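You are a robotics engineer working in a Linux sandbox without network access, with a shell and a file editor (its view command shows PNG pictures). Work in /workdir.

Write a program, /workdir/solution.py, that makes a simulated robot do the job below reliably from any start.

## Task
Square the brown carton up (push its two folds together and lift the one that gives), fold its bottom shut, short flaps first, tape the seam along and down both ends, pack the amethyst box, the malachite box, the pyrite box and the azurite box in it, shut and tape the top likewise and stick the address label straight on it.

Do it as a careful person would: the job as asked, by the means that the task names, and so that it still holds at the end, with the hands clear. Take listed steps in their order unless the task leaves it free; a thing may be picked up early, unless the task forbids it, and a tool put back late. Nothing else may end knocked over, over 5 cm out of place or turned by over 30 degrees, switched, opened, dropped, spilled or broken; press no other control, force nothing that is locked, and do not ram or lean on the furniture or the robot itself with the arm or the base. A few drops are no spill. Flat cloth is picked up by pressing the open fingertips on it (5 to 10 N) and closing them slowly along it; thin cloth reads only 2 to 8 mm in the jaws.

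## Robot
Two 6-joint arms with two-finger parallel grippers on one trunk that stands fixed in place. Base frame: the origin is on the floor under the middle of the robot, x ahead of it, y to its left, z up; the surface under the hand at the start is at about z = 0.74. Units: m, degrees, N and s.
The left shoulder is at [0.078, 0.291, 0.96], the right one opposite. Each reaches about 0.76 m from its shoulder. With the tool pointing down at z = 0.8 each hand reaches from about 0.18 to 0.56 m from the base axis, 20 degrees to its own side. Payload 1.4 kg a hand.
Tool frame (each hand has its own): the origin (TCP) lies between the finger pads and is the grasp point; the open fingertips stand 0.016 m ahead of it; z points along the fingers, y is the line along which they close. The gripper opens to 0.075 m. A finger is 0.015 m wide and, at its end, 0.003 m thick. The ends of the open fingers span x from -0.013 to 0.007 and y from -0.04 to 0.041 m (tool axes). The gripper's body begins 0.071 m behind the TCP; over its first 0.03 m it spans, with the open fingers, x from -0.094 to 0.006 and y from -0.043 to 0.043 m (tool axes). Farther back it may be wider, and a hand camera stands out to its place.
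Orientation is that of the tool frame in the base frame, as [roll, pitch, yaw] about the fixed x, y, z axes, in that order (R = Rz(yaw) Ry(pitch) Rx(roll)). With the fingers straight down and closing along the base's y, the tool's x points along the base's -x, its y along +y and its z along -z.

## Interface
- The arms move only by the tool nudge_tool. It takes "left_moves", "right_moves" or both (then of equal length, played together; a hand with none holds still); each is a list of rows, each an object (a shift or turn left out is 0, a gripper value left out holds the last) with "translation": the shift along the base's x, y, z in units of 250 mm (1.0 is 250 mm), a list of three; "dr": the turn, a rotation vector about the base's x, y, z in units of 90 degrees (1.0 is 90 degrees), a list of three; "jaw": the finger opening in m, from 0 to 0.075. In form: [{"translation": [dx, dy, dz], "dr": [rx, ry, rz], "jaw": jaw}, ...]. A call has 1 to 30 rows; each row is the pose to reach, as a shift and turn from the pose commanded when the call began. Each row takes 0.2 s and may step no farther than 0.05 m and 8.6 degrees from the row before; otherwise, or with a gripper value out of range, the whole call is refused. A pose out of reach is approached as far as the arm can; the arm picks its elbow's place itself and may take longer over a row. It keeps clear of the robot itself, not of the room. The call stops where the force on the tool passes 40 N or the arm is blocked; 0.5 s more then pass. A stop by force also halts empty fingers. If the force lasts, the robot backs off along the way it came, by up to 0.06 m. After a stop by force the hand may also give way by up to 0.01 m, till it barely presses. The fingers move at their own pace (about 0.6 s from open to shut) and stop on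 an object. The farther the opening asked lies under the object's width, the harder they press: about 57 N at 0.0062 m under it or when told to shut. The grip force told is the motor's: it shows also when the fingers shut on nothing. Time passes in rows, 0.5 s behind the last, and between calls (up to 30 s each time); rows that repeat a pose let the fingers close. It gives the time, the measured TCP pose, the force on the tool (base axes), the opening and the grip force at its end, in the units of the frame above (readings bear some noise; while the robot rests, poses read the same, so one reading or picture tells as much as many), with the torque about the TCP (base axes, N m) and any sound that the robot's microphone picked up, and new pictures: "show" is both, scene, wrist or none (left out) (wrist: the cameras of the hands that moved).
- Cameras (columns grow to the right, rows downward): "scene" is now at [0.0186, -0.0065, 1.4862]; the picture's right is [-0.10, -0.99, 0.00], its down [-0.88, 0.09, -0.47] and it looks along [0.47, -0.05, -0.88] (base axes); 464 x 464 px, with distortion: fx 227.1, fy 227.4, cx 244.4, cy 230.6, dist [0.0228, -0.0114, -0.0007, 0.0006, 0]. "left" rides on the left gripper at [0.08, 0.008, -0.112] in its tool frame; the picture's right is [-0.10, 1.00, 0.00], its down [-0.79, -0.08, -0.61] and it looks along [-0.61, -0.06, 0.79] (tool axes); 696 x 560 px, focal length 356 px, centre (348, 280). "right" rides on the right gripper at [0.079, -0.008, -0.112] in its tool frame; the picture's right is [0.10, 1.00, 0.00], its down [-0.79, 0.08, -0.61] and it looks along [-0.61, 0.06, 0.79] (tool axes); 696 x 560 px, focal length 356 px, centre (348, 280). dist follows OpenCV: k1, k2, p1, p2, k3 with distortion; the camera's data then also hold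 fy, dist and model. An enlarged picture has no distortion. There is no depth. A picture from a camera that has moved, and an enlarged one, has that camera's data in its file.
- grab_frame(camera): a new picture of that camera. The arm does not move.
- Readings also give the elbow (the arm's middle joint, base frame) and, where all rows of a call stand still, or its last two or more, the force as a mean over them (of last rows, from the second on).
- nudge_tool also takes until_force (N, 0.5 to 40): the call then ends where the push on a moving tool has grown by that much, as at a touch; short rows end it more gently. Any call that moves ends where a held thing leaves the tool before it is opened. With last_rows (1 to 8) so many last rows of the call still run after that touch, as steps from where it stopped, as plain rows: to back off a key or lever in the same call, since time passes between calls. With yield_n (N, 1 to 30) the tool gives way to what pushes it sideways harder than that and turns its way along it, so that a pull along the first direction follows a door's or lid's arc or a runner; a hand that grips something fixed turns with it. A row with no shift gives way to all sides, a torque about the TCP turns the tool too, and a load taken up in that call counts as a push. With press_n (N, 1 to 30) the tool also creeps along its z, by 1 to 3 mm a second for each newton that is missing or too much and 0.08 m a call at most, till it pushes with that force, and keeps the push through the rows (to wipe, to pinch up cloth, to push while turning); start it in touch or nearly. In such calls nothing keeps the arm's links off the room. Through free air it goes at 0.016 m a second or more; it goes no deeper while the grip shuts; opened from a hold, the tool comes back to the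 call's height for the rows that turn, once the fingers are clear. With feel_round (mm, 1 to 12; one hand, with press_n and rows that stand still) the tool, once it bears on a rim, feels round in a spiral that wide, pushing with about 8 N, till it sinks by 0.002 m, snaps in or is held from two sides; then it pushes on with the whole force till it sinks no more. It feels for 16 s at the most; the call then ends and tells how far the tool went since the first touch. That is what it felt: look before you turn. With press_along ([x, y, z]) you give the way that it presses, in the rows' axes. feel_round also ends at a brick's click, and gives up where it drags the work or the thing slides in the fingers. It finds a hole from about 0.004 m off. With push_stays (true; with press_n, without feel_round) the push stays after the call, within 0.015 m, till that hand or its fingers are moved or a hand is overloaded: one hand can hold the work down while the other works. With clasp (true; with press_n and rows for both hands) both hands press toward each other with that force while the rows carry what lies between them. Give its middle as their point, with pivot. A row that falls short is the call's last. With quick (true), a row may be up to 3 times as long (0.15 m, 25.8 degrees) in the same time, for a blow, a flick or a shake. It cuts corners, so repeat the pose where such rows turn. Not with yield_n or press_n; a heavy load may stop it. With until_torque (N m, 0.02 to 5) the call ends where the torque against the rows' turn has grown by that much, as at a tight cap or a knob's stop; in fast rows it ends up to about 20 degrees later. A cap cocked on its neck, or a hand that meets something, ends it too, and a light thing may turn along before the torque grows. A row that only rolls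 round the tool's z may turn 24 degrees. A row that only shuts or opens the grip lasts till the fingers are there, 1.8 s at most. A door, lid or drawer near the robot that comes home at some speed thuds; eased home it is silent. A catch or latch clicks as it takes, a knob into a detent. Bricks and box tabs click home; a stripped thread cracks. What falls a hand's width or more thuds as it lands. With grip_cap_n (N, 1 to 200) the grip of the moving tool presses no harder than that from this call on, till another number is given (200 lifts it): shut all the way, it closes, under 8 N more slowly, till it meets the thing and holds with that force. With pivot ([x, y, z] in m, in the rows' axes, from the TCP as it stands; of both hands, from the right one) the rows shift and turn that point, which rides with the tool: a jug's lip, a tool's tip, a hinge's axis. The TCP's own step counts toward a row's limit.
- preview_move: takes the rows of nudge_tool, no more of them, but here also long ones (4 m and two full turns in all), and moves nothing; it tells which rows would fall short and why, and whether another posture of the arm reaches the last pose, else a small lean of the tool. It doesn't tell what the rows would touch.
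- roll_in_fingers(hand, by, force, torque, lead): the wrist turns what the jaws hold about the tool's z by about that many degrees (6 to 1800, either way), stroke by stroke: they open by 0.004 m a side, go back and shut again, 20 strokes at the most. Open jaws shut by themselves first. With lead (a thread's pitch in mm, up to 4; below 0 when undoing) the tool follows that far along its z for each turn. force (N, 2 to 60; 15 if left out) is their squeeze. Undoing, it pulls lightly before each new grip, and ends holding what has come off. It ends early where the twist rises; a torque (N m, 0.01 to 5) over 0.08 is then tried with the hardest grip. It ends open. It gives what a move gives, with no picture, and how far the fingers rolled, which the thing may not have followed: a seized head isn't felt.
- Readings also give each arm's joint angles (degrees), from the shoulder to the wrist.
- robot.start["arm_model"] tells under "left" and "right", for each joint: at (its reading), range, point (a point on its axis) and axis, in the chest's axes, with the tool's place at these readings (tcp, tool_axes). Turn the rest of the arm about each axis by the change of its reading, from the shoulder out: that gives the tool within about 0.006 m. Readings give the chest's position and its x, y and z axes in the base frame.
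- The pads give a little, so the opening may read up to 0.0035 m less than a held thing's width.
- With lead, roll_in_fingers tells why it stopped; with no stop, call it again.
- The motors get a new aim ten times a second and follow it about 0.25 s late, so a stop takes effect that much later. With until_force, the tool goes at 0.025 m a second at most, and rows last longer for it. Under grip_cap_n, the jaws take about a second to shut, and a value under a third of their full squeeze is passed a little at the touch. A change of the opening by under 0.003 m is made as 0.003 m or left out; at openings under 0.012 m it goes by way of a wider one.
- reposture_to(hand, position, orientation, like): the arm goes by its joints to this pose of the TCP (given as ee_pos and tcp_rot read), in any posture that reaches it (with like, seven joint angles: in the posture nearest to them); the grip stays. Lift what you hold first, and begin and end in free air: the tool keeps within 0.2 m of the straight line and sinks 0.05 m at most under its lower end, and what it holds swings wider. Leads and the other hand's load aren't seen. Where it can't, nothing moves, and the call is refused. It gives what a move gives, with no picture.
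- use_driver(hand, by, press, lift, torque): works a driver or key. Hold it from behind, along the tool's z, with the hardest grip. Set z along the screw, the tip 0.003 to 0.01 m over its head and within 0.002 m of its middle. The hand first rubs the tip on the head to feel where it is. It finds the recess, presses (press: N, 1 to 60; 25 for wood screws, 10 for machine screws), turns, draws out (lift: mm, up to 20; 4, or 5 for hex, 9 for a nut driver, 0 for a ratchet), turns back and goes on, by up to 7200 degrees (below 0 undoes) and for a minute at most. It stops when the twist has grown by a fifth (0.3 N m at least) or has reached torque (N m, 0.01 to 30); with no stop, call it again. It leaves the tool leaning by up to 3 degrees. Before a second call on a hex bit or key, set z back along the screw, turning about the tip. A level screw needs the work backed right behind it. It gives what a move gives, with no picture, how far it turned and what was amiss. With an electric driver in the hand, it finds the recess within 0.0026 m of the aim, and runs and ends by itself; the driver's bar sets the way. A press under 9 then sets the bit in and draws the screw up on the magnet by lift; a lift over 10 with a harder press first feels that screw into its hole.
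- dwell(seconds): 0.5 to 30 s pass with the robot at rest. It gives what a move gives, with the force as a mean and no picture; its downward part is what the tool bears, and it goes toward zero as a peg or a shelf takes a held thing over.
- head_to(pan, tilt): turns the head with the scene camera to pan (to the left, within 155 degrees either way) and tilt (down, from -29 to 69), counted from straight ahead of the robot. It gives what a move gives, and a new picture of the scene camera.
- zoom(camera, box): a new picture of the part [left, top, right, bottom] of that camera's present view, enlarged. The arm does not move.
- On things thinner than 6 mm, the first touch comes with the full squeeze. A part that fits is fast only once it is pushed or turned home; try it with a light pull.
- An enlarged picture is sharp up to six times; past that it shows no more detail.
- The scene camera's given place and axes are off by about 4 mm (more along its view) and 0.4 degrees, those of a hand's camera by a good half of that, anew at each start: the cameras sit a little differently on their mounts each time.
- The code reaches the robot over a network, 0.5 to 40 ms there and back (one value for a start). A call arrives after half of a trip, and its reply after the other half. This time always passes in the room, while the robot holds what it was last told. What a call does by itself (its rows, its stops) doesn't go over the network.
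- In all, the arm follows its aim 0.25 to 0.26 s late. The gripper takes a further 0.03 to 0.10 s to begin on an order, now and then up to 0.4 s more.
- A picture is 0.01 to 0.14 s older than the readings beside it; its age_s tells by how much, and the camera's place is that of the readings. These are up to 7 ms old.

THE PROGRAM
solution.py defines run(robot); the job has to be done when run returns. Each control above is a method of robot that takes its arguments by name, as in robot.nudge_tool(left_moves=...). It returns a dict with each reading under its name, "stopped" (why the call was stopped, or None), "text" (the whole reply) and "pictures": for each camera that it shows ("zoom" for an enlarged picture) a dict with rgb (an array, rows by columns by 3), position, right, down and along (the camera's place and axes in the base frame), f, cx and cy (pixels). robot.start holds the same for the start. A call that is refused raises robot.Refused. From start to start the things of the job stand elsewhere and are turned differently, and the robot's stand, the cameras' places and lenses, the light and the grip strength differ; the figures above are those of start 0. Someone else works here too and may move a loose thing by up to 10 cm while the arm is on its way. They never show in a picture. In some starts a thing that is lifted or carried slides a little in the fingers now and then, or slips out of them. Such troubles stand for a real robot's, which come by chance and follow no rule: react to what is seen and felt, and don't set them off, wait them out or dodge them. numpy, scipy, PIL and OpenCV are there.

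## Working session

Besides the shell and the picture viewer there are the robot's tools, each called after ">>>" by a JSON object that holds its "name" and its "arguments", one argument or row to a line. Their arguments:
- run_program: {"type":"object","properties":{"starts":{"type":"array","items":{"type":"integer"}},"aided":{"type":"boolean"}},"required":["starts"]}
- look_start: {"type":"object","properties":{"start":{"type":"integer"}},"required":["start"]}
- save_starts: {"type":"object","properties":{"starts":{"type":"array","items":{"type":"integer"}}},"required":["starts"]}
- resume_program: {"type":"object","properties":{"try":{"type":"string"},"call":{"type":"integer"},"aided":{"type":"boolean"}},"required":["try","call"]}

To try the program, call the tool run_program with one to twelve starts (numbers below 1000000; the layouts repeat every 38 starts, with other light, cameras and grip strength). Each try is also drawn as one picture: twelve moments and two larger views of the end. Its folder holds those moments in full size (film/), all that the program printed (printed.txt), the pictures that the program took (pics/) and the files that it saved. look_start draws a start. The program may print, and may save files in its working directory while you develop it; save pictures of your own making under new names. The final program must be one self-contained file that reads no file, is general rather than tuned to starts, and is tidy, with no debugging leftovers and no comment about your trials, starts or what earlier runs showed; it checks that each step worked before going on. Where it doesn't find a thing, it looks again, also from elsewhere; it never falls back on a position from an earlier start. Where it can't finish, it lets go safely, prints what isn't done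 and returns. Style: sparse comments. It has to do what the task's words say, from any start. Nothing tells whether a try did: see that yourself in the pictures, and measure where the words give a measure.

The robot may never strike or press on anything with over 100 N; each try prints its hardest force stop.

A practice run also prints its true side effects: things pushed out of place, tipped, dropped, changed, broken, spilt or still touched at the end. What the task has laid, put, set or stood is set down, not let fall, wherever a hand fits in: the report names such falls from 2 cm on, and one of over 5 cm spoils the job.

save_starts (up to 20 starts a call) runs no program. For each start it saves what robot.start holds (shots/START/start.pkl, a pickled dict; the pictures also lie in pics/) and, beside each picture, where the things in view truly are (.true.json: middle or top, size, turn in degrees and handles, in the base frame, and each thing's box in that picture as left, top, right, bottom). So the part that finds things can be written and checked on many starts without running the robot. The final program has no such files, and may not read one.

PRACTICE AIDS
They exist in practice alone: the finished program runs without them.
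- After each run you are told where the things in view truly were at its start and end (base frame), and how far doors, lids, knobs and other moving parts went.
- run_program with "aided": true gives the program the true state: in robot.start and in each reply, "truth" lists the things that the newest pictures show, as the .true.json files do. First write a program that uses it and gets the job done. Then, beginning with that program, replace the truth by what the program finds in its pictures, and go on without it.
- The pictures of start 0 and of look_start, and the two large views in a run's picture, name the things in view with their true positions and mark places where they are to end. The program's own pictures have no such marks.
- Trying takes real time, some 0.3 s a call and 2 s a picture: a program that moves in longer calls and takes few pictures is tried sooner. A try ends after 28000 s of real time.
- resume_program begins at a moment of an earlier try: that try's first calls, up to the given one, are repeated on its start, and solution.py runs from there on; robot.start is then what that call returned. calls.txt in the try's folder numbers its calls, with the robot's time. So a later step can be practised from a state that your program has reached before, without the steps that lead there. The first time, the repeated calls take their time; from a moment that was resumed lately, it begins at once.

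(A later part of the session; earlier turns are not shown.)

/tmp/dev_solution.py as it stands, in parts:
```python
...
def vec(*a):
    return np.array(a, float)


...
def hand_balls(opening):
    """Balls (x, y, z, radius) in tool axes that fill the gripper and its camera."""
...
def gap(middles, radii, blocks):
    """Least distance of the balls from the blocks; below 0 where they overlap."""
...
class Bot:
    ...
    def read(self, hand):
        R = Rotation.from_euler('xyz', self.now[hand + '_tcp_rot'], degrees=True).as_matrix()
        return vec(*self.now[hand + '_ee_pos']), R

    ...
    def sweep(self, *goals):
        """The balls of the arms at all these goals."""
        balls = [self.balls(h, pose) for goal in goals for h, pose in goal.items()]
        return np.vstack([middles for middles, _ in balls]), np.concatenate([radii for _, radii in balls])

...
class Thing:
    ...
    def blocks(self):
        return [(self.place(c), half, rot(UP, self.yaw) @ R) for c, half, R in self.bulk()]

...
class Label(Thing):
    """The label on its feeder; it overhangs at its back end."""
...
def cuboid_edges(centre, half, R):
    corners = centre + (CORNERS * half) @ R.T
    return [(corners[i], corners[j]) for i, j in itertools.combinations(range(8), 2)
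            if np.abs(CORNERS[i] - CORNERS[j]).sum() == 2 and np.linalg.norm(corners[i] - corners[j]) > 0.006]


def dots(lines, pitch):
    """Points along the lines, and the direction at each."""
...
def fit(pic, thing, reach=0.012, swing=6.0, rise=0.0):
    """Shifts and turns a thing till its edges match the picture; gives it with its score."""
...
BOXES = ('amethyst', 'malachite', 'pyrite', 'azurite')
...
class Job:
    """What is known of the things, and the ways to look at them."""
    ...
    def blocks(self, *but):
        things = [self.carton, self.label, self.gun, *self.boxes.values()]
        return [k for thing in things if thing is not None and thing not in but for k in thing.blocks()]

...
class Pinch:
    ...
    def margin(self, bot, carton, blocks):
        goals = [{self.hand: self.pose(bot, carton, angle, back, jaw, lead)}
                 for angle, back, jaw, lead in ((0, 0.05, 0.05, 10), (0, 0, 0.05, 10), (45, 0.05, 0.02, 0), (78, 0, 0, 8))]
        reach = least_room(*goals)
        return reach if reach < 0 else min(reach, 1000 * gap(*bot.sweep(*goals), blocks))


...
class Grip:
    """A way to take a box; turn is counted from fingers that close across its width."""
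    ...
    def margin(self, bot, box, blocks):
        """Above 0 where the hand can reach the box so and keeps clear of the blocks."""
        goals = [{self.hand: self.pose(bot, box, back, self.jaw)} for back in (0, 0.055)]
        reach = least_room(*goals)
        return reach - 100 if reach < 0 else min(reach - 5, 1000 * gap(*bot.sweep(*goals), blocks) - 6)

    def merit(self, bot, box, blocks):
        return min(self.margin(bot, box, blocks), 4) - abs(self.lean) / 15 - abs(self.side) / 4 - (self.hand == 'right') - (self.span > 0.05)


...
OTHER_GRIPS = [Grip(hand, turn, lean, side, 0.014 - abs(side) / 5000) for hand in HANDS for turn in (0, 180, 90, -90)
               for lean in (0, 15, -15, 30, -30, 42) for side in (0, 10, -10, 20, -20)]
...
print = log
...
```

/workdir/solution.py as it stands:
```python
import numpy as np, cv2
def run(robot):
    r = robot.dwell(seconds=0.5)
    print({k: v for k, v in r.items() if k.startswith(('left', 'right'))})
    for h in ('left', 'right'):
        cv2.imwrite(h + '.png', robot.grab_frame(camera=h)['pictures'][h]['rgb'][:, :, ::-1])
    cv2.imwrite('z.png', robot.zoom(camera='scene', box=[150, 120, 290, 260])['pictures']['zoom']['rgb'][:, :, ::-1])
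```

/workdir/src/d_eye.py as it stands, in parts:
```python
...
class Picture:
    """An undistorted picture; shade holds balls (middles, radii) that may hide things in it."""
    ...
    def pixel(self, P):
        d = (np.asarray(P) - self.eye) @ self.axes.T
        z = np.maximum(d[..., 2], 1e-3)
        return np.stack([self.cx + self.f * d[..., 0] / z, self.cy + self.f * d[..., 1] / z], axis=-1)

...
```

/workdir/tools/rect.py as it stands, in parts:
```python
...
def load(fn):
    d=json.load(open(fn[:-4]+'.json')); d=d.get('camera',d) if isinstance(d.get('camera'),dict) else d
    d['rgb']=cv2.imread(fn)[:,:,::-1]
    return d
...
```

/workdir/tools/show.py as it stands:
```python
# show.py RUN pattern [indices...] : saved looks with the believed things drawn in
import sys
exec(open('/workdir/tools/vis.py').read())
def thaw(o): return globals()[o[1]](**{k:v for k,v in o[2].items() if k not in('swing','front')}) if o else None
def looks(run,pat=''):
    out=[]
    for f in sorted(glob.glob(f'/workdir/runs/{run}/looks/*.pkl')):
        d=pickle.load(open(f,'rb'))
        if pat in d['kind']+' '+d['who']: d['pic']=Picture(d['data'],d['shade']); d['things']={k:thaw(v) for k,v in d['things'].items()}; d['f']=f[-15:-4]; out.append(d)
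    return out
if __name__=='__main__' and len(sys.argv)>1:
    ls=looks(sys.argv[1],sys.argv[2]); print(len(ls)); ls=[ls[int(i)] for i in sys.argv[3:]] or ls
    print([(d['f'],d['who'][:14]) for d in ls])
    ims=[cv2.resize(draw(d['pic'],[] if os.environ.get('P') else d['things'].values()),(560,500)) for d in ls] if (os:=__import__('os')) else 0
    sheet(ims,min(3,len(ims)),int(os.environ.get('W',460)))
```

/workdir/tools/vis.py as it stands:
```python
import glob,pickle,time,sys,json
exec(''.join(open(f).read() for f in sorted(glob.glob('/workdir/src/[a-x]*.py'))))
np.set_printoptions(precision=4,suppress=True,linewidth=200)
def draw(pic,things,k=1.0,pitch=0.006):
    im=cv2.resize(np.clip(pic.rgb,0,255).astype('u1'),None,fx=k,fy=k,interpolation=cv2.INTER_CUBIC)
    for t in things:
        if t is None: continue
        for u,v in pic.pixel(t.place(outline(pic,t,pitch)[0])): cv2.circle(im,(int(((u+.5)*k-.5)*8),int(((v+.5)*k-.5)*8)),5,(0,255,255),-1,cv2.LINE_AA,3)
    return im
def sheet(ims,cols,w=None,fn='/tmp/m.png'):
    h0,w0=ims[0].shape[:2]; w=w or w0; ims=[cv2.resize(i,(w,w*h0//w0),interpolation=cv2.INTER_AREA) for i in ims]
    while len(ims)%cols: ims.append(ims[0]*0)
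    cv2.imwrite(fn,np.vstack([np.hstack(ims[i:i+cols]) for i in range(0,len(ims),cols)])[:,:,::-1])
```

```bash
cd /workdir && cp /tmp/dev_solution.py solution.py; cat > /tmp/v.py <<'E'
import sys; sys.argv=sys.argv[:1]
exec(open('/workdir/tools/show.py').read())
class R_:
    start=pickle.load(open('/workdir/shots/0/start.pkl','rb'))
for s,n,g,z in ((15,'pyrite',Grip('left',90,15,0,0.014),28),(30,'pyrite',Grip('right',180,-15,0,0.014),30),(11,'azurite',Grip('left',0,0),17),(16,'pyrite',Grip('left',0,8),22)):
    d=[d for d in looks(f'096_start{s}','take_box') if d['who'].startswith('take_box')][-1]
    job=Job(R_); T=d['things']; job.carton,job.gun,job.label=T['carton'],T['gun'],T['label']; job.boxes={k:T[k] for k in BOXES if k in T}; job.bot.offset=d['offset']
    box=T[n]; print(s,'margin',round(g.margin(job.bot,box,job.blocks(box)),1), job.label, [ (t['centre'],t['size']) for t in d['now']['truth'] if 'feeder' in t['name']])
    seen,_=fit(d['pic'],box,0.022,12,0.012)
    for b,back in ((box,0),(seen,z/1000)):
        pose=g.pose(job.bot,b,back,g.jaw); M,r=job.bot.sweep({g.hand:pose})
        gs=np.array([gap(M[i:i+1],r[i],job.label.blocks()) for i in range(len(M))]); i=gs.argmin()
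        c=[gap((pose[0]-job.bot.offset[g.hand]+pose[1]@vec(-0.094,y,-0.071))[None],0,job.label.blocks()) for y in (-0.043,0.043)]
        print('   back',back,'gap',round(1000*gs[i]),hand_balls(g.jaw)[i] if i<27 else i,'corner',np.round(c,3))
    for G in sorted(OTHER_GRIPS,key=lambda g:-g.merit(job.bot,box,job.blocks(box)))[:4]: print('     ',G,round(G.margin(job.bot,box,job.blocks(box))))
E
python3 /tmp/v.py; python3 - <<'E'
import cv2
a=[cv2.resize(cv2.imread(f'/workdir/runs/{r}/z.png'),(700,700)) for r in ('097_start30','098_start15')]
cv2.imwrite('/tmp/m.png',cv2.hconcat(a))
E
```

```text
15 margin 5.8 Label(centre=array([0.5637, 0.0747, 0.    ]), yaw=np.float64(0.5992200718911085)) [([0.586, 0.07, 0.777], [0.12, 0.118, 0.075])]
   back 0 gap 12 [-0.034   0.0575 -0.056   0.015 ] corner [0.051 0.044]
   back 0.028 gap 19 [-0.024   0.0465 -0.032   0.011 ] corner [0.078 0.069]
      Grip(hand='left', turn=90, lean=15, side=0, depth=0.014) 6
      Grip(hand='left', turn=90, lean=30, side=0, depth=0.014) 15
      Grip(hand='right', turn=90, lean=15, side=0, depth=0.014) 6
      Grip(hand='left', turn=90, lean=42, side=0, depth=0.014) 14
30 margin 8.7 Label(centre=array([0.4149, 0.1199, 0.    ]), yaw=np.float64(-1.3202031208483782)) [([0.44, 0.124, 0.777], [0.12, 0.118, 0.075])]
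   back 0 gap 15 [-0.08  -0.034 -0.08   0.013] corner [0.011 0.074]
   back 0.03 gap 20 [-0.06  -0.055 -0.064  0.014] corner [0.021 0.068]
      Grip(hand='right', turn=180, lean=-15, side=0, depth=0.014) 9
      Grip(hand='right', turn=90, lean=15, side=0, depth=0.014) 18
      Grip(hand='right', turn=0, lean=0, side=10, depth=0.012) 18
      Grip(hand='right', turn=180, lean=0, side=-10, depth=0.012) 9
11 margin 3.6 Label(centre=array([0.5172, 0.0712, 0.    ]), yaw=np.float64(-0.291257841484407)) [([0.536, 0.07, 0.777], [0.12, 0.118, 0.075])]
   back 0 gap 11 [-0.06   0.055 -0.064  0.014] corner [0.042 0.032]
   back 0.017 gap 15 [-0.024  0.044 -0.032  0.011] corner [0.056 0.045]
      Grip(hand='left', turn=0, lean=15, side=0, depth=0.014) 13
      Grip(hand='left', turn=0, lean=30, side=0, depth=0.014) 31
      Grip(hand='left', turn=0, lean=42, side=0, depth=0.014) 29
      Grip(hand='left', turn=0, lean=15, side=10, depth=0.012) 11
16 margin 0.3 Label(centre=array([0.5238, 0.1409, 0.    ]), yaw=np.float64(12.864541714051525)) [([0.547, 0.148, 0.777], [0.12, 0.118, 0.075])]
   back 0 gap 6 [-0.024  0.044 -0.032  0.011] corner [0.047 0.043]
   back 0.022 gap 13 [-0.024  0.044 -0.032  0.011] corner [0.066 0.064]
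      Grip(hand='left', turn=0, lean=15, side=0, depth=0.014) 7
      Grip(hand='left', turn=0, lean=30, side=0, depth=0.014) 18
      Grip(hand='left', turn=0, lean=42, side=0, depth=0.014) 27
      Grip(hand='left', turn=0, lean=15, side=10, depth=0.012) 4
```

View /tmp/m.png

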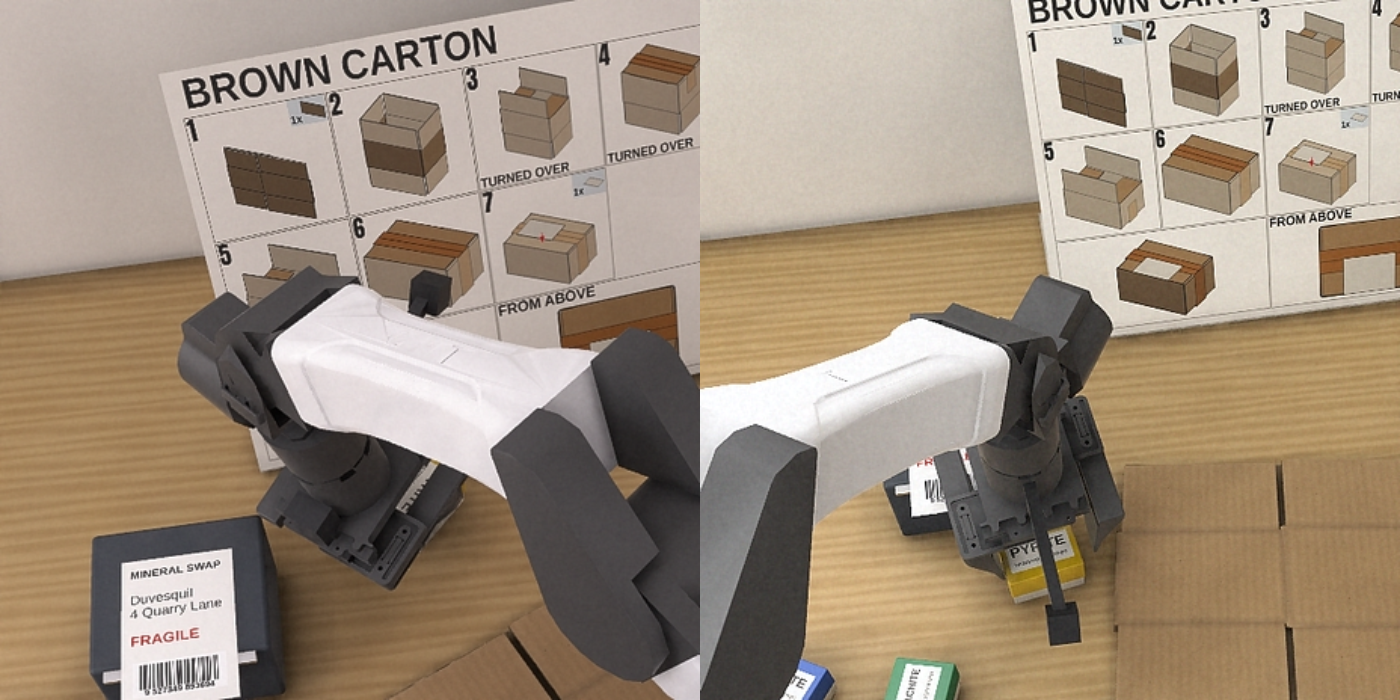

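```bash
cd /workdir && cat > /tmp/v.py <<'E'
import sys; sys.argv=sys.argv[:1]
exec(open('/workdir/tools/show.py').read())
class R_:
    start=pickle.load(open('/workdir/shots/0/start.pkl','rb'))
cases=[]
for s,n,g,z in ((15,'pyrite',Grip('left',90,15,0,0.014),28),(30,'pyrite',Grip('right',180,-15,0,0.014),30),(11,'azurite',Grip('left',0,0),17),(16,'pyrite',Grip('left',0,8),22)):
    d=[d for d in looks(f'096_start{s}','take_box') if d['who'].startswith('take_box')][-1]
    job=Job(R_); T=d['things']; job.bot.offset=d['offset']; tr={t['name']:t for t in d['now']['truth']}
    seen,_=fit(d['pic'],T[n],0.022,12,0.012); true=vec(*tr[n+' box']['centre'])-UP*0.757
    pose=g.pose(job.bot,seen,z/1000,g.jaw); p=pose[0]-job.bot.offset[g.hand]+(true-seen.centre); R=pose[1]
    L={15:(0.56,0.07,0),30:(0.414,0.124,-1),11:(0.51,0.07,0),16:(0.522,0.142,13)}[s]; lab=Label(vec(L[0],L[1],0),L[2])
    pts=np.vstack([dots(cuboid_edges(*b),0.002)[0] for b in lab.blocks()]); q=(pts-p)@R
    cases.append((s,q,g.jaw))
    # nearest to the plane tip -> rear corner
    for xr,zr,yo in ((-0.094,-0.06,0.035),(-0.094,-0.05,0.035),(-0.085,-0.05,0.035),(-0.094,-0.04,0.035)):
        w=g.jaw/2; best=9
        for sg in (-1,1):
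            V=np.array([(-0.013,w,0.016),(0.007,w,0.016),(xr,w,zr),(xr,w+yo,zr),(0.006,w+yo,zr),(0.006,w,zr),(xr,w+yo,-0.08),(xr,w,-0.08),(0.006,w+yo,-0.08),(0.006,w,-0.08)])*vec(1,sg,1)
            from scipy.spatial import ConvexHull
            H=ConvexHull(V).equations; dist=(q@H[:,:3].T+H[:,3]).max(axis=1)
            if dist.min()<best: best=dist.min(); at=q[dist.argmin()]
        print(s,(xr,zr,yo),round(best*1000),(at*1000).round(),'w/2',w)
E
python3 /tmp/v.py
```

```text
15 (-0.094, -0.06, 0.035) 2 [-44.  37. -11.] w/2 0.0375
15 (-0.094, -0.05, 0.035) -1 [-44.  39. -11.] w/2 0.0375
15 (-0.085, -0.05, 0.035) 1 [-44.  37. -11.] w/2 0.0375
15 (-0.094, -0.04, 0.035) -4 [-44.  43. -10.] w/2 0.0375
30 (-0.094, -0.06, 0.035) 15 [-98. -55. -43.] w/2 0.035
30 (-0.094, -0.05, 0.035) 8 [-98. -55. -43.] w/2 0.035
30 (-0.085, -0.05, 0.035) 14 [-98. -55. -43.] w/2 0.035
30 (-0.094, -0.04, 0.035) 4 [-98. -56. -42.] w/2 0.035
11 (-0.094, -0.06, 0.035) -1 [-53.  37. -22.] w/2 0.035
11 (-0.094, -0.05, 0.035) -4 [-54.  39. -22.] w/2 0.035
11 (-0.085, -0.05, 0.035) -2 [-53.  37. -22.] w/2 0.035
11 (-0.094, -0.04, 0.035) -7 [-57.  42. -22.] w/2 0.035
16 (-0.094, -0.06, 0.035) -3 [-40.  39. -13.] w/2 0.035
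16 (-0.094, -0.05, 0.035) -5 [-40.  40. -13.] w/2 0.035
16 (-0.085, -0.05, 0.035) -3 [-40.  39. -13.] w/2 0.035
16 (-0.094, -0.04, 0.035) -6 [-42.  41. -13.] w/2 0.035
```

```bash
cd /workdir && cat src/i_tape.py src/j_label.py
```

```text
# -------------------------------------------------------------------- tape

GUN_WEIGHT, GUN_BALANCE = UP * 4.5, vec(0.02, -0.005, -0.003)
GUN_BALLS = np.array([(*(ROLL + heading(a) * 0.028), 0.028) for a in range(0, 360, 60)]
                     + [(0.105, -0.025, 0, 0.028), (0.135, -0.04, 0, 0.028), (0.14, -0.005, 0, 0.028)]
                     + [(x, -0.017, 0, 0.015) for x in (-0.14, -0.11)])


@dataclass(frozen=True, eq=False)
class GunGrip:
    """Where the right hand holds the handle, and its axes, in those of the gun."""
    at: np.ndarray
    axes: np.ndarray

    def pose(self, bot, origin, G, jaw=None, push=None):
        """Without a push the table bears the gun."""
        P, R = origin + G @ self.at, G @ self.axes
        if push is None:
            return {'right': bot.pose('right', P, R, jaw, np.zeros(3))}
        torque = np.cross(G @ (ROLLER - self.at), push) + np.cross(G @ (GUN_BALANCE - self.at), GUN_WEIGHT)
        return {'right': bot.pose('right', P, R, jaw, np.zeros(3), push + GUN_WEIGHT, torque)}

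    def over(self, bot, gun, up=0.0, jaw=None, held=False):
        return self.pose(bot, gun.place(UP * (GUN_Z + up)), rot(UP, gun.yaw), jaw, np.zeros(3) if held else None)

    def reach(self, bot, gun):
        return least_room(self.over(bot, gun), self.over(bot, gun, 0.06), self.over(bot, gun, 0.05, held=True))

    def margin(self, job, gun):
        blocks = [TABLE_TOP, *gun.blocks()[1:], *job.blocks(job.gun)]
        return min(self.reach(job.bot, gun), 10, 1000 * gap(*job.bot.sweep(self.over(job.bot, gun, jaw=0.06)), blocks) + 12)

    def in_hand(self, point):
        return (point - self.at) @ self.axes


# The wrist can bring the gun to the carton only with the second grip, and it takes that only on a gun that points well to the left.
CARRYING = [GunGrip(vec(along, -0.017, 0), down(0, lean, side) @ rot(UP, turn)) for side in (0, 15, -15) for along in (-0.07, -0.09)
            for turn in (0, 180) for lean in (20, 8, 32, -4, 44, -16, -28)]
WORKING = GunGrip(vec(-0.055, -0.017, 0), down(0, 12) @ rot(UP, 180))


def take_gun(job, grip):
    bot = job.bot
    for _ in range(3):
        job.travel(grip.over(bot, job.gun, 0.06, 0.06))
        bot.settle('right')
        seen, score = fit(job.look_from('right'), job.gun, 0.022, 10, 0.012)
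        print('   gun', round(score, 2), mm(seen.centre - job.gun.centre), round(seen.yaw - job.gun.yaw))
        if score > 0.4:
            break
        job.look_round()
    else:
        raise Trouble('the tape gun does not stay put')
    bot.go(grip.over(bot, seen, 0.025))
    bot.settle('right')
    bot.go(grip.over(bot, seen), step=0.012)
    if abs(bot.grip('right', 0, rows=6, grip_cap_n=200) - 0.021) > 0.005:
        bot.grip('right', 0.06)
        raise Trouble('the tape gun is not in the fingers')
    job.gun, job.gun_grip = None, grip
    bot.load['right'] = (np.column_stack([grip.in_hand(GUN_BALLS[:, :3]), GUN_BALLS[:, 3]]),)
    bot.go(grip.over(bot, seen, 0.005, held=True), grip.over(bot, seen, 0.03, held=True), step=0.015)


def put_gun(job, there):
    bot, grip = job.bot, job.gun_grip
    job.travel(grip.over(bot, there, 0.03, held=True), pace=0.03)
    bot.go(grip.over(bot, there, 0.002, held=True), grip.over(bot, there), step=0.008)
    bot.load['right'] = ()
    job.gun, job.gun_grip = there, None
    bot.grip('right', 0.06)
    bot.go(grip.over(bot, there, 0.06), step=0.02)


def move_gun(job, there):
    """Where no grip serves both places, it turns the gun as far as one can and takes it anew."""
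    for _ in range(3):
        stops = [replace(there, yaw=there.yaw + part * wrap(job.gun.yaw - there.yaw)) for part in (0, 0.3, 0.5, 0.7, 0.9)]
        grips = [(grip.margin(job, job.gun), grip) for grip in CARRYING]
        for stop in stops:
            margin, grip = max(((min(margin, grip.margin(job, stop)), grip) for margin, grip in grips), key=lambda rated: rated[0])
            if margin > 2:
                break
        else:
            raise Trouble('the tape gun is out of reach')
        take_gun(job, grip)
        put_gun(job, stop)
        if stop is stops[0]:
            return
    raise Trouble('the tape gun cannot be brought round')


def gun_stand(job):
    """Where the gun lies between its uses."""
    def cost(gun):
        return (max(0, 12 - WORKING.reach(job.bot, gun)) + max(0, 12 - CARRYING[0].reach(job.bot, gun)) + 0.02 * gun.yaw
                + 200 * max(0, 0.26 - distance(job.spot, gun)) + 300 * max(0, job.table_from + 0.08 - gun.centre[0])
                + 300 * max(0, 0.07 - min(distance(gun.place(part), job.carton) for part in (ROLL, ROLLER)))
                + 10 * apart(gun.centre, job.gun_home.centre))
    return min((Gun(vec(x, y, 0), yaw) for x in np.arange(0.38, 0.57, 0.03) for y in np.arange(-0.53, -0.35, 0.03)
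                for yaw in (42, 50, 60)), key=cost)


def rolling(bot, carton, right, up, push=np.zeros(3), off=np.zeros(3)):
    """The gun head down, its roller at this place in the plane of the seam."""
    G = rot(carton.ahead, 5) @ np.column_stack([-UP, carton.right, -carton.ahead])
    return WORKING.pose(bot, carton.at(right, 0, up) + off - G @ ROLLER, G, push=push)


def holding(bot, carton, up, jaw, force):
    """The left hand with a finger on each long flap."""
    return {'left': bot.pose('left', carton.at(-0.01, 0, up), down(carton.yaw - 90, 40), jaw, vec(-0.003, 0, 0.015), force)}


def find_bias(job, pic, end, seen):
    """What the roller is off its reading: a light touch on the seam tells its height, and the picture the rest."""
    bot, heights = job.bot, []
    for up in np.arange(0.05, -0.03, -0.007):
        bot.go(rolling(bot, job.carton, 0.05, up, off=end - seen))
        heights.append(bot.point('right', WORKING.in_hand(ROLLER))[2])
        if len(heights) > 3 and heights[-3] - heights[-1] < 0.004:
            bot.go(rolling(bot, job.carton, 0.055, up + 0.04, off=end - seen))
            print('   touch', mm(np.array(heights) - job.carton.hinge))
            return end - pic.point(pic.pixel(seen), end[2] - heights[-1] + job.carton.hinge + CARD + ROLLER_RADIUS)
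    raise Trouble('the roller does not meet the carton')


def stroke(job):
    """Rolls out to the right end, then up its wall and along the seam past the middle."""
    bot = job.bot
    wall, top = LENGTH / 2 + 0.0025 + ROLLER_RADIUS, CARD + ROLLER_RADIUS
    job.travel(rolling(bot, job.carton, 0.21, 0.05), pace=0.03)
    job.see_carton()
    bot.go(rolling(bot, job.carton, 0.17, -0.03))
    end = bot.point('right', WORKING.in_hand(ROLLER + UP * 0.025))
    pic = job.look(end, 0.2)
    seen = find_roller(pic, end)
    if seen is None:
        raise Trouble('the roller of the tape gun is not to be seen')

    job.travel(holding(bot, job.carton, 0.08, 0.075, np.zeros(3)))
    bot.settle('left')
    bot.go(*[holding(bot, job.carton, up, jaw, -UP * force) for up, jaw, force in
             ((0.04, 0.075, 0), (0.034, 0.062, 6), (0.024, 0.048, 11), (0.012, 0.038, 13), (0.002, 0.036, 17))], step=0.008, hold=1)
    job.see_carton(flaps=SHUT)
    carton, lag = job.carton, np.zeros(3)
    bot.go(rolling(bot, carton, 0.16, 0.055))
    bias = find_bias(job, pic, end, seen)
    print('   roller', mm(end - seen), mm(bias))

    def miss(right, up):
        return carton.at(right, 0, up) + bias - bot.point('right', WORKING.in_hand(ROLLER))

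    def gun(right, up, inward=0.0, downward=0.0):
        return rolling(bot, carton, right, up, -carton.right * inward - UP * downward, bias + lag)

    def both(right, up, inward=0.0, downward=0.0):
        return {**gun(right, up, inward, downward), **holding(bot, carton, 0.002, 0.036, carton.right * inward - UP * 17)}

    def bring(right, up):
        for _ in range(3):
            bot.go(both(right, up), step=0.015)
            if np.linalg.norm(miss(right, up)) < 0.005:
                break
            lag[:] = np.clip(lag + miss(right, up), -0.03, 0.03)
        if np.linalg.norm(miss(right, up)) > 0.018:
            raise Trouble('the tape gun is held up')
        lag[:] = carton.ahead * (lag @ carton.ahead)

    def set_on(right):
        bring(right, top + 0.014)
        bot.go(both(right, top), both(right, top, 0, 7), step=0.008, hold=1)
    set_on(0.07)
    bot.go(both(0.112, top, 0, 7), both(wall + 0.012, 0, 0, 2), step=0.006)
    bring(wall + 0.015, -0.046)
    bot.go(both(wall, -0.046), both(wall, -0.046, 6.5), step=0.008, hold=1)
    bot.go(both(wall, -0.002, 6.5), step=0.005, hold=1)
    bot.go(both(wall + 0.004, 0), both(wall, top + 0.024), step=0.01)
    set_on(0.08)
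    bot.go(both(0.03, top, 1, 7.5), step=0.006)
    bot.go(holding(bot, carton, 0.004, 0.036, -UP * 8), holding(bot, carton, 0.01, 0.036, np.zeros(3)),
           holding(bot, carton, 0.04, 0.036, np.zeros(3)), step=0.015)
    job.park('left')
    bot.go(gun(-0.045, top, 0, 7.5), step=0.006)
    bot.go(gun(-0.04, top), gun(-0.02, top + 0.04), step=0.012)
    bot.go(gun(0.2, 0.06))


def end_is_taped(job):
    bot, carton = job.bot, job.carton
    job.travel({'right': bot.pose('right', carton.at(0.115, 0, 0.045), down(carton.yaw + 90, 25), 0.075)})
    bot.settle('right')
    close = job.look_from('right')
    job.park()
    pic = job.see_carton()
    return wall_is_taped(close, job.carton) and seam_is_taped(pic, job.carton, np.arange(-0.01, 0.096, 0.015))


def tape_end(job):
    stand = gun_stand(job)
    straighten(job)
    job.park('left')
    if job.gun.differs(stand, 0.04, 20) or WORKING.reach(job.bot, job.gun) < 3:
        move_gun(job, stand)
    take_gun(job, WORKING)
    stroke(job)
    put_gun(job, stand)
    if not end_is_taped(job):
        raise Trouble('the tape did not take')


def return_gun(job):
    job.gun = job.find('tape gun', find_gun, job.gun, 0.4)
    if job.gun.differs(job.gun_home, 0.02, 10):
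        move_gun(job, job.gun_home)
        job.park()
        job.gun = job.find('tape gun', find_gun, job.gun, 0.4)
    if job.gun.differs(job.gun_home, 0.03, 18):
        raise Trouble('the tape gun is not back in its place')


# ------------------------------------------------------------------- label

PEELING = ((0.014, -0.004), (0, 0.005), (-0.02, 0.012), (-0.045, 0.03), (-0.075, 0.06), (-0.095, 0.1))
LAYING = ((0.02, 0.085), (0.022, 0.07), (0.012, 0.05), (0.004, 0.03), (0, 0.012), (0, 0.006))


def pinching(bot, P, yaw, flip, jaw):
    """The left hand slanting down to P with one finger over the other; flip tells which."""
    return {'left': bot.pose('left', P, frame(heading(yaw) * cos(36) - UP * sin(36), -UP * flip), jaw, vec(-0.003, 0, 0.016))}


def at_label(bot, label, flip, inward, up=0.0, jaw=None):
    return pinching(bot, label.place((inward - LABEL[0] / 2, 0, LABEL_Z + up)), label.yaw, flip, jaw)


def label_place(job, carton, right=0.0, up=0.0):
    """A point over the label's place, between the seam and the carton's front wall."""
    return carton.at(right, 0.02 * job.label_side, up + 0.002)


def laying(job, carton, flip, right, up, jaw=None, twist=0.0):
    return pinching(job.bot, label_place(job, carton, right - 0.037, up), carton.yaw - 90 - twist, flip, jaw)


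def pressing(job, carton, right, up, force=0.0):
    return {'right': job.bot.pose('right', label_place(job, carton, right, up), down(carton.yaw / 2, 10, 25), 0, force=-UP * force)}


def plan_label(job):
    """Where the carton should stand, and the flip of the hand, so that the label can be both taken and laid."""
    bot, others = job.bot, job.blocks(job.carton) + job.gun_home.blocks()
    taking = {flip: [at_label(bot, job.label, flip, *where)['left'] for where in ((-0.035, 0.03, 0.03), (-0.025, 0.005, 0.03), (0.028, -0.019, 0.03), *PEELING)]
              for flip in (1, -1)}
    reach = {flip: min(room('left', pose) for pose in poses) for flip, poses in taking.items()}
    swept = {flip: bot.sweep(*({'left': pose} for pose in poses)) for flip, poses in taking.items()}

    def margin(carton, flip):
        least = min(reach[flip], 1000 * gap(*swept[flip], carton.blocks()) - 6)
        if least < -8:
            return least
        goals = [laying(job, carton, flip, *where, twist=twist) for where in (LAYING[0], (-0.08, 0.06)) for twist in (-5, 5)]
        least = min(least, least_room(*goals, pressing(job, carton, 0.035, 0.035), pressing(job, carton, -0.04, 0.035)))
        if carton is job.carton or least < 0:
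            return least
        clasp = Clasp(carton.middle, carton.yaw, best_pitch(bot, job.carton, carton))
        return min(least, clasp.reach(bot), 1000 * gap(*bot.sweep(clasp.goal(bot, out=0.03)), others),
                   1000 * gap(level(carton.centre, 0.78)[None], 0.13, others))
    places = [replace(job.carton, centre=job.spot + vec(x, y, 0), yaw=yaw) for x in np.arange(-0.03, 0.1, 0.03)
              for y in np.arange(0, -0.14, -0.025) for yaw in (0, 20, 30) if job.spot[0] + x > job.table_from + 0.08]
    places.sort(key=lambda carton: apart(carton.centre, job.spot) + carton.yaw / 600)
    rated = []
    for plan in itertools.product([job.carton, *places], (1, -1)):
        rated.append((margin(*plan), plan))
        if rated[-1][0] >= min(7, max(reach.values())):
            break
    return max(rated, key=lambda r: r[0])[1]


def take_label(job):
    bot = job.bot

    def at(label, *where):
        return at_label(bot, label, job.label_flip, *where)
    for _ in range(3):
        job.park()
        job.label = job.find('label', find_label, job.label, 0.35)
        there, job.label_flip = plan_label(job)
        print('   plan', mm(there.centre), round(there.yaw), job.label_flip)
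        if there is not job.carton:
            job.spot = level(there.centre)
            straighten(job, there.yaw, 5)
            job.park()
        job.travel(at(job.label, -0.035, 0.03, 0.03))
        bot.go(at(job.label, -0.025, 0.005))
        bot.settle('left')
        seen, score = fit(job.look_from('left'), job.label, 0.018, 10, 0.014)
        print('   label', round(score, 2), mm(seen.centre - job.label.centre), round(seen.yaw - job.label.yaw))
        if score > 0.5:
            break
    else:
        raise Trouble('the label does not stay put')
    bot.go(at(seen, -0.014, 0.01))
    bot.settle('left')
    bot.go(at(seen, 0.028, -0.019), step=0.008, hold=1)
    bot.grip('left', 0, rows=6, grip_cap_n=200)
    job.label_state = 'held'
    bot.go(*[at(seen, *where) for where in PEELING], step=0.01)


def lay_label(job):
    """Lays it along the seam; the right hand presses it on before the left lets go."""
    bot, twist = job.bot, 0.0

    def lay(right, up, jaw=None):
        return laying(job, job.carton, job.label_flip, right, up, jaw, twist)
    job.travel(lay(0.02, 0.09), pace=0.025)
    bot.settle('left')
    job.see_carton()
    job.travel(lay(*LAYING[0]))
    bot.settle('left')
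    seen = held_label_twist(job.look(job.carton.at(0, 0, 0.05), 0.3), bot.point('left'), job.carton.yaw - 90)
    if seen is None:
        job.label_state = 'on its feeder'
        raise Trouble('the label is not in the fingers')
    # With the other flip the gripper hides a part of that edge.
    twist = np.clip(seen, -5, 5) * (job.label_flip > 0)
    print('   twist', round(seen, 1))
    bot.go(*[lay(*where) for where in LAYING[1:]], step=0.008)
    job.label_state = 'laid'
    press_label(job, 0.035)
    bot.go(lay(0, 0.008, 0.01), hold=3)
    bot.go(lay(-0.04, 0.012), step=0.006)
    bot.go(lay(-0.08, 0.06))


def press_label(job, right):
    job.bot.go({'right': job.bot.shifted('right', UP * 0.05)})
    job.travel(pressing(job, job.carton, right, 0.035))
    job.bot.go(pressing(job, job.carton, right, 0.004), pressing(job, job.carton, right, 0, 5), step=0.012)


def stick_label(job):
    if job.label_state == 'on its feeder':
        take_label(job)
    if job.label_state == 'held':
        lay_label(job)
    job.park('left')
    for right in (0, -0.04):
        press_label(job, right)
    job.bot.go({'right': job.bot.shifted('right', UP * 0.07)})
    job.park()
    label = find_label([job.see_carton()], job.carton.hinge + 0.003)
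    print('   stuck', label and (mm(label.centre - job.carton.centre), round(label.yaw - job.carton.yaw)))
    if label is None or apart(label.centre, label_place(job, job.carton)) > 0.035 or abs(wrap(label.yaw - job.carton.yaw + 90, 180)) > 10:
        raise Trouble('the label is not straight on the carton')
```

```bash
cd /workdir && for s in 17 5 6 9; do echo "## $s"; n=$(grep -n "draw_back" runs/096_start$s/moves.txt | awk -F: -v s=$s 'BEGIN{t[17]=912;t[5]=877;t[6]=539;t[9]=263}{split($2,a," "); if(a[1]>t[s]){print $1; exit}}'); sed -n "$((n-4)),$((n))p" runs/096_start$s/moves.txt | cut -c1-105; done; cat runs/096_start5/printed.txt | head -5
```

```text
## 17
936 take_gun<tape_end r[418 -462 742] e[2 -3 0] w60  C[362 -74 790] y94 t90 W90 B90/?/90/90 T98/?/42/44 
938 grip<take_gun<tape_end r[418 -462 742] e[1 -2 -0] w22  C[362 -74 790] y94 t90 W90 B90/?/90/90 T98/?/4
940 take_gun<tape_end r[417 -461 769] e[-13 -4 -18] w22 R[293 194 -54] C[362 -74 790] y94 t90 W90 B90/?/9
944 travel<travel<stroke<tape_end r[444 -368 1086] e[0 0 0] w0 R[168 34 101] C[360 -58 790] y96 t90 W90 B
945 draw_back<try_to<let_go_safely l[148 483 932] e[-0 -1 -2] w0  C[360 -58 790] y96 t90 W90 B90/?/?/? T9
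## 5
904 take_gun<tape_end r[500 -547 754] e[-0 -1 0] w60  C[371 -105 790] y84 t90 W89 B90/?/?/90 T99/?/?/? 
906 grip<take_gun<tape_end r[500 -547 754] e[-0 -1 1] w22  C[371 -105 790] y84 t90 W89 B90/?/?/90 T99/?/?
907 take_gun<tape_end r[499 -544 777] e[-15 -1 -28] w22 R[296 323 -48] C[371 -105 790] y84 t90 W89 B90/?/
910 travel<travel<stroke<tape_end r[495 -472 991] e[0 0 0] w0 R[152 175 128] C[371 -105 790] y84 t90 W89 
911 draw_back<try_to<let_go_safely l[145 490 931] e[-0 -1 -2] w0  C[371 -105 790] y84 t90 W89 B90/?/?/? T
## 6
555 take_gun<tape_end r[419 -584 750] e[2 -1 0] w60   y87 t90 W92 B101/?/?/? T0/?/?/? 
557 grip<take_gun<tape_end r[419 -584 749] e[2 -1 -0] w22   y87 t90 W92 B101/?/?/? T0/?/?/? 
559 take_gun<tape_end r[420 -582 777] e[-9 -1 -21] w22 R[343 229 -114]  y87 t90 W92 B101/?/?/? T0/?/?/? 
564 travel<travel<stroke<tape_end r[396 -397 1167] e[0 0 0] w0 R[208 31 73] C[369 -104 859] y87 t90 W92 B
564 draw_back<try_to<let_go_safely l[141 482 931] e[-0 -1 -3] w0  C[369 -104 859] y87 t90 W92 B101/102/91
## 9
338 bring<set_on<stroke<tape_end r[365 -259 1138] e[-3 -1 -32] w22 l[340 -127 917] e[29 -59 88] w38 R[64 
341 set_on<stroke<tape_end r[360 -256 1121] e[3 3 22] w22 l[340 -127 917] e[29 -59 88] w38 R[67 4 21] C[3
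344 stroke<tape_end r[357 -319 1097] e[-7 -1 -34] w22 l[340 -127 917] e[29 -59 88] w38 R[129 -3 -3] C[353
346 bring<stroke<tape_end r[366 -321 1101] e[0 0 0] w0 l[342 -135 925] e[0 0 0] w38 R[129 38 0] C[353 -13
346 draw_back<try_to<let_go_safely l[339 -129 923] e[-3 5 -6] w38  C[353 -130 859] y-92 t90 W90 B101/101/
```

```bash
cd /workdir && grep -l "right hand): the held thing" runs/0[89]*/log.txt | tr '\n' ' '; grep -n "def find_gun" -A22 src/d_eye.py; cat > /tmp/v.py <<'E'
import sys; sys.argv=sys.argv[:1]
exec(open('/workdir/tools/show.py').read())
ims=[]
for r in sorted(glob.glob('runs/0[89]*')):
    try: L=open(r+'/log.txt').read()
    except: continue
    if 'not found: tape gun' not in L: continue
    fs=sorted(glob.glob(r+'/looks/*.pkl'))[::-1]; best=None
    for f in fs[:22]:
        d=pickle.load(open(f,'rb')); g=[t for t in d['now'].get('truth') or [] if t['name']=='red tape gun']
        if g and d['kind']=='scene':
            pic=Picture(d['data']); u,v=pic.pixel(vec(*g[0]['centre'])); m=min(u,v,pic.rgb.shape[1]-u,pic.rgb.shape[0]-v)
            if best is None or m>best[0]: best=m,pic,g[0]
    print(r,best and {k:v for k,v in best[2].items() if k in('centre','yaw','tilt','size')})
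    if best: ims.append(cv2.resize(best[1].rgb.clip(0,255).astype('u1'),(500,500)))
sheet(ims,3,480)
E
python3 /tmp/v.py
```

```text
runs/092_start8/log.txt runs/093_start14/log.txt runs/093_start17/log.txt runs/093_start33/log.txt runs/093_start7/log.txt runs/096_start17/log.txt runs/096_start5/log.txt runs/096_start6/log.txt runs/096_start9/log.txt 215:def find_gun(pics):
216-    """The tape gun, by its red hub and its red handle."""
217-    handle = dots(rectangle(0.05, 0.005, GUN_Z + 0.008), 0.01)[0] + HANDLE
218-    tries = []
219-    for pic in pics:
220-        red = cv2.morphologyEx(pic.mask('red').astype(np.float32), cv2.MORPH_OPEN, np.ones((7, 7), np.uint8))
221-        for blob in blobs(red, 60):
222-            hub, _, length, width = footprint(pic, blob, 0.795)
223-            if 0.055 < width and length < 0.09 and on_table(hub):
224-                guns = [Gun(hub - rot(UP, yaw) @ ROLL, yaw) for yaw in range(-180, 180, 2)]
225-                covers = [pic.sample(red, gun.place(handle)).mean() for gun in guns]
226-                if max(covers) > 0.7:
227-                    tries.append(fit(pic, guns[np.argmax(covers)], 0.006, 7))
228-    return best_fit(tries, 0.3)
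229-
230-
231-def find_tip(pic, P, R):
232-    """The tip of the dark, closed fingers that are thought to end at P."""
233-    size = int(0.003 * pic.scale(P)) | 1
234-    grey = (pic.light < -0.1) & (np.abs(pic.yellow) < 0.19) & (np.abs(pic.red) < 0.12)
235-    dark = cv2.morphologyEx(grey.astype(np.uint8), cv2.MORPH_OPEN, np.ones((size, size), np.uint8))
236-    way = unit(pic.pixel(P + R[:, 2] * 0.01) - pic.pixel(P))
237-    fingers = max(blobs(dark, 60), default=None,
runs/092_start14 {'centre': [0.501, -0.529, 0.769], 'size': [0.307, 0.125, 0.058], 'yaw': 40.0, 'tilt': 0}
runs/093_start14 None
runs/096_start17 {'centre': [0.582, -0.427, 0.789], 'size': [0.307, 0.125, 0.058], 'yaw': 153.0, 'tilt': 90}
runs/096_start5 None
runs/096_start6 {'centre': [0.29, -0.441, 0.768], 'size': [0.307, 0.125, 0.058], 'yaw': 77.0, 'tilt': 174}
```

View /tmp/m.png

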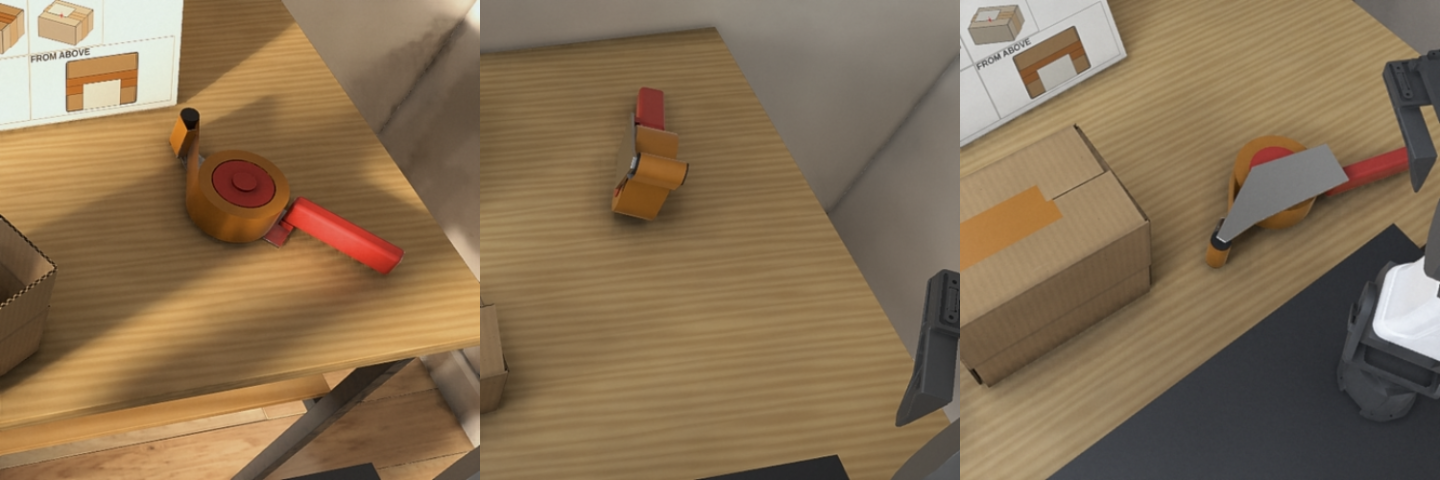

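```bash
cd /workdir && ls runs/096_start5/film runs/093_start14/film | tr '\n' ' '; cat runs/096_start5/printed.txt | tail -3; python3 - <<'E'
import cv2,glob
a=[]
for r in ('096_start5','093_start14'):
    f=cv2.imread(f'/workdir/runs/{r}/film.png'); a.append(f[600:])
cv2.imwrite('/tmp/m.png',cv2.vconcat(a))
E
for r in 092_start8 093_start7 093_start14 093_start17 093_start33; do echo "## $r"; grep -B1 -A3 "right hand): the held" runs/$r/log.txt | cut -c1-110 | grep -E "TROUBLE|gun"; grep -E " r\[[^]]*\] e\[0 0 0\] w0 R" runs/$r/moves.txt | head -1 | cut -c1-130; done
```

```text
runs/093_start14/film: 00_0s.png 01_54s.png 02_102s.png 03_180s.png 04_287s.png 05_445s.png 06_683s.png 07_842s.png 08_1044s.png 09_1061s.png 10_1077s.png 11_1102s.png  runs/096_start5/film: 00_0s.png 01_59s.png 02_109s.png 03_186s.png 04_270s.png 05_430s.png 06_601s.png 07_866s.png 08_922s.png 09_969s.png 10_1014s.png 11_1097s.png ## 092_start8
  TROUBLE: a move ended early: stopped in row 4 (right hand): the held thing left the tool; the commanded pose
468 stroke<tape_end r[428 -269 1109] e[0 0 0] w0 R[133 31 8] C[396 -91 859] y92 t90 W89 B102/103/91/91 T?/0/?/-2 
## 093_start7
  TROUBLE: a move ended early: stopped in row 5 (right hand): the held thing left the tool; the commanded pose
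  TROUBLE: the pyrite box is not in the fingers
## 093_start14
  TROUBLE: a move ended early: stopped in row 1 (right hand): the held thing left the tool; the commanded pose
  TROUBLE: not found: tape gun
## 093_start17
  TROUBLE: a move ended early: stopped in row 7 (right hand): the held thing left the tool; the commanded pose
  TROUBLE: something lies under the fingers
  TROUBLE: something lies under the fingers
## 093_start33
   gun 0.76 [-1 -11 -3] 2
  TROUBLE: a move ended early: stopped in row 16 (right hand): the held thing left the tool; the commanded pos
372 travel<travel<stroke<tape_end r[508 -390 1064] e[0 0 0] w0 R[141 86 65] C[401 -72 859] y-92 t90 W? B101/102/89/91 T?/-0/?/2 
```

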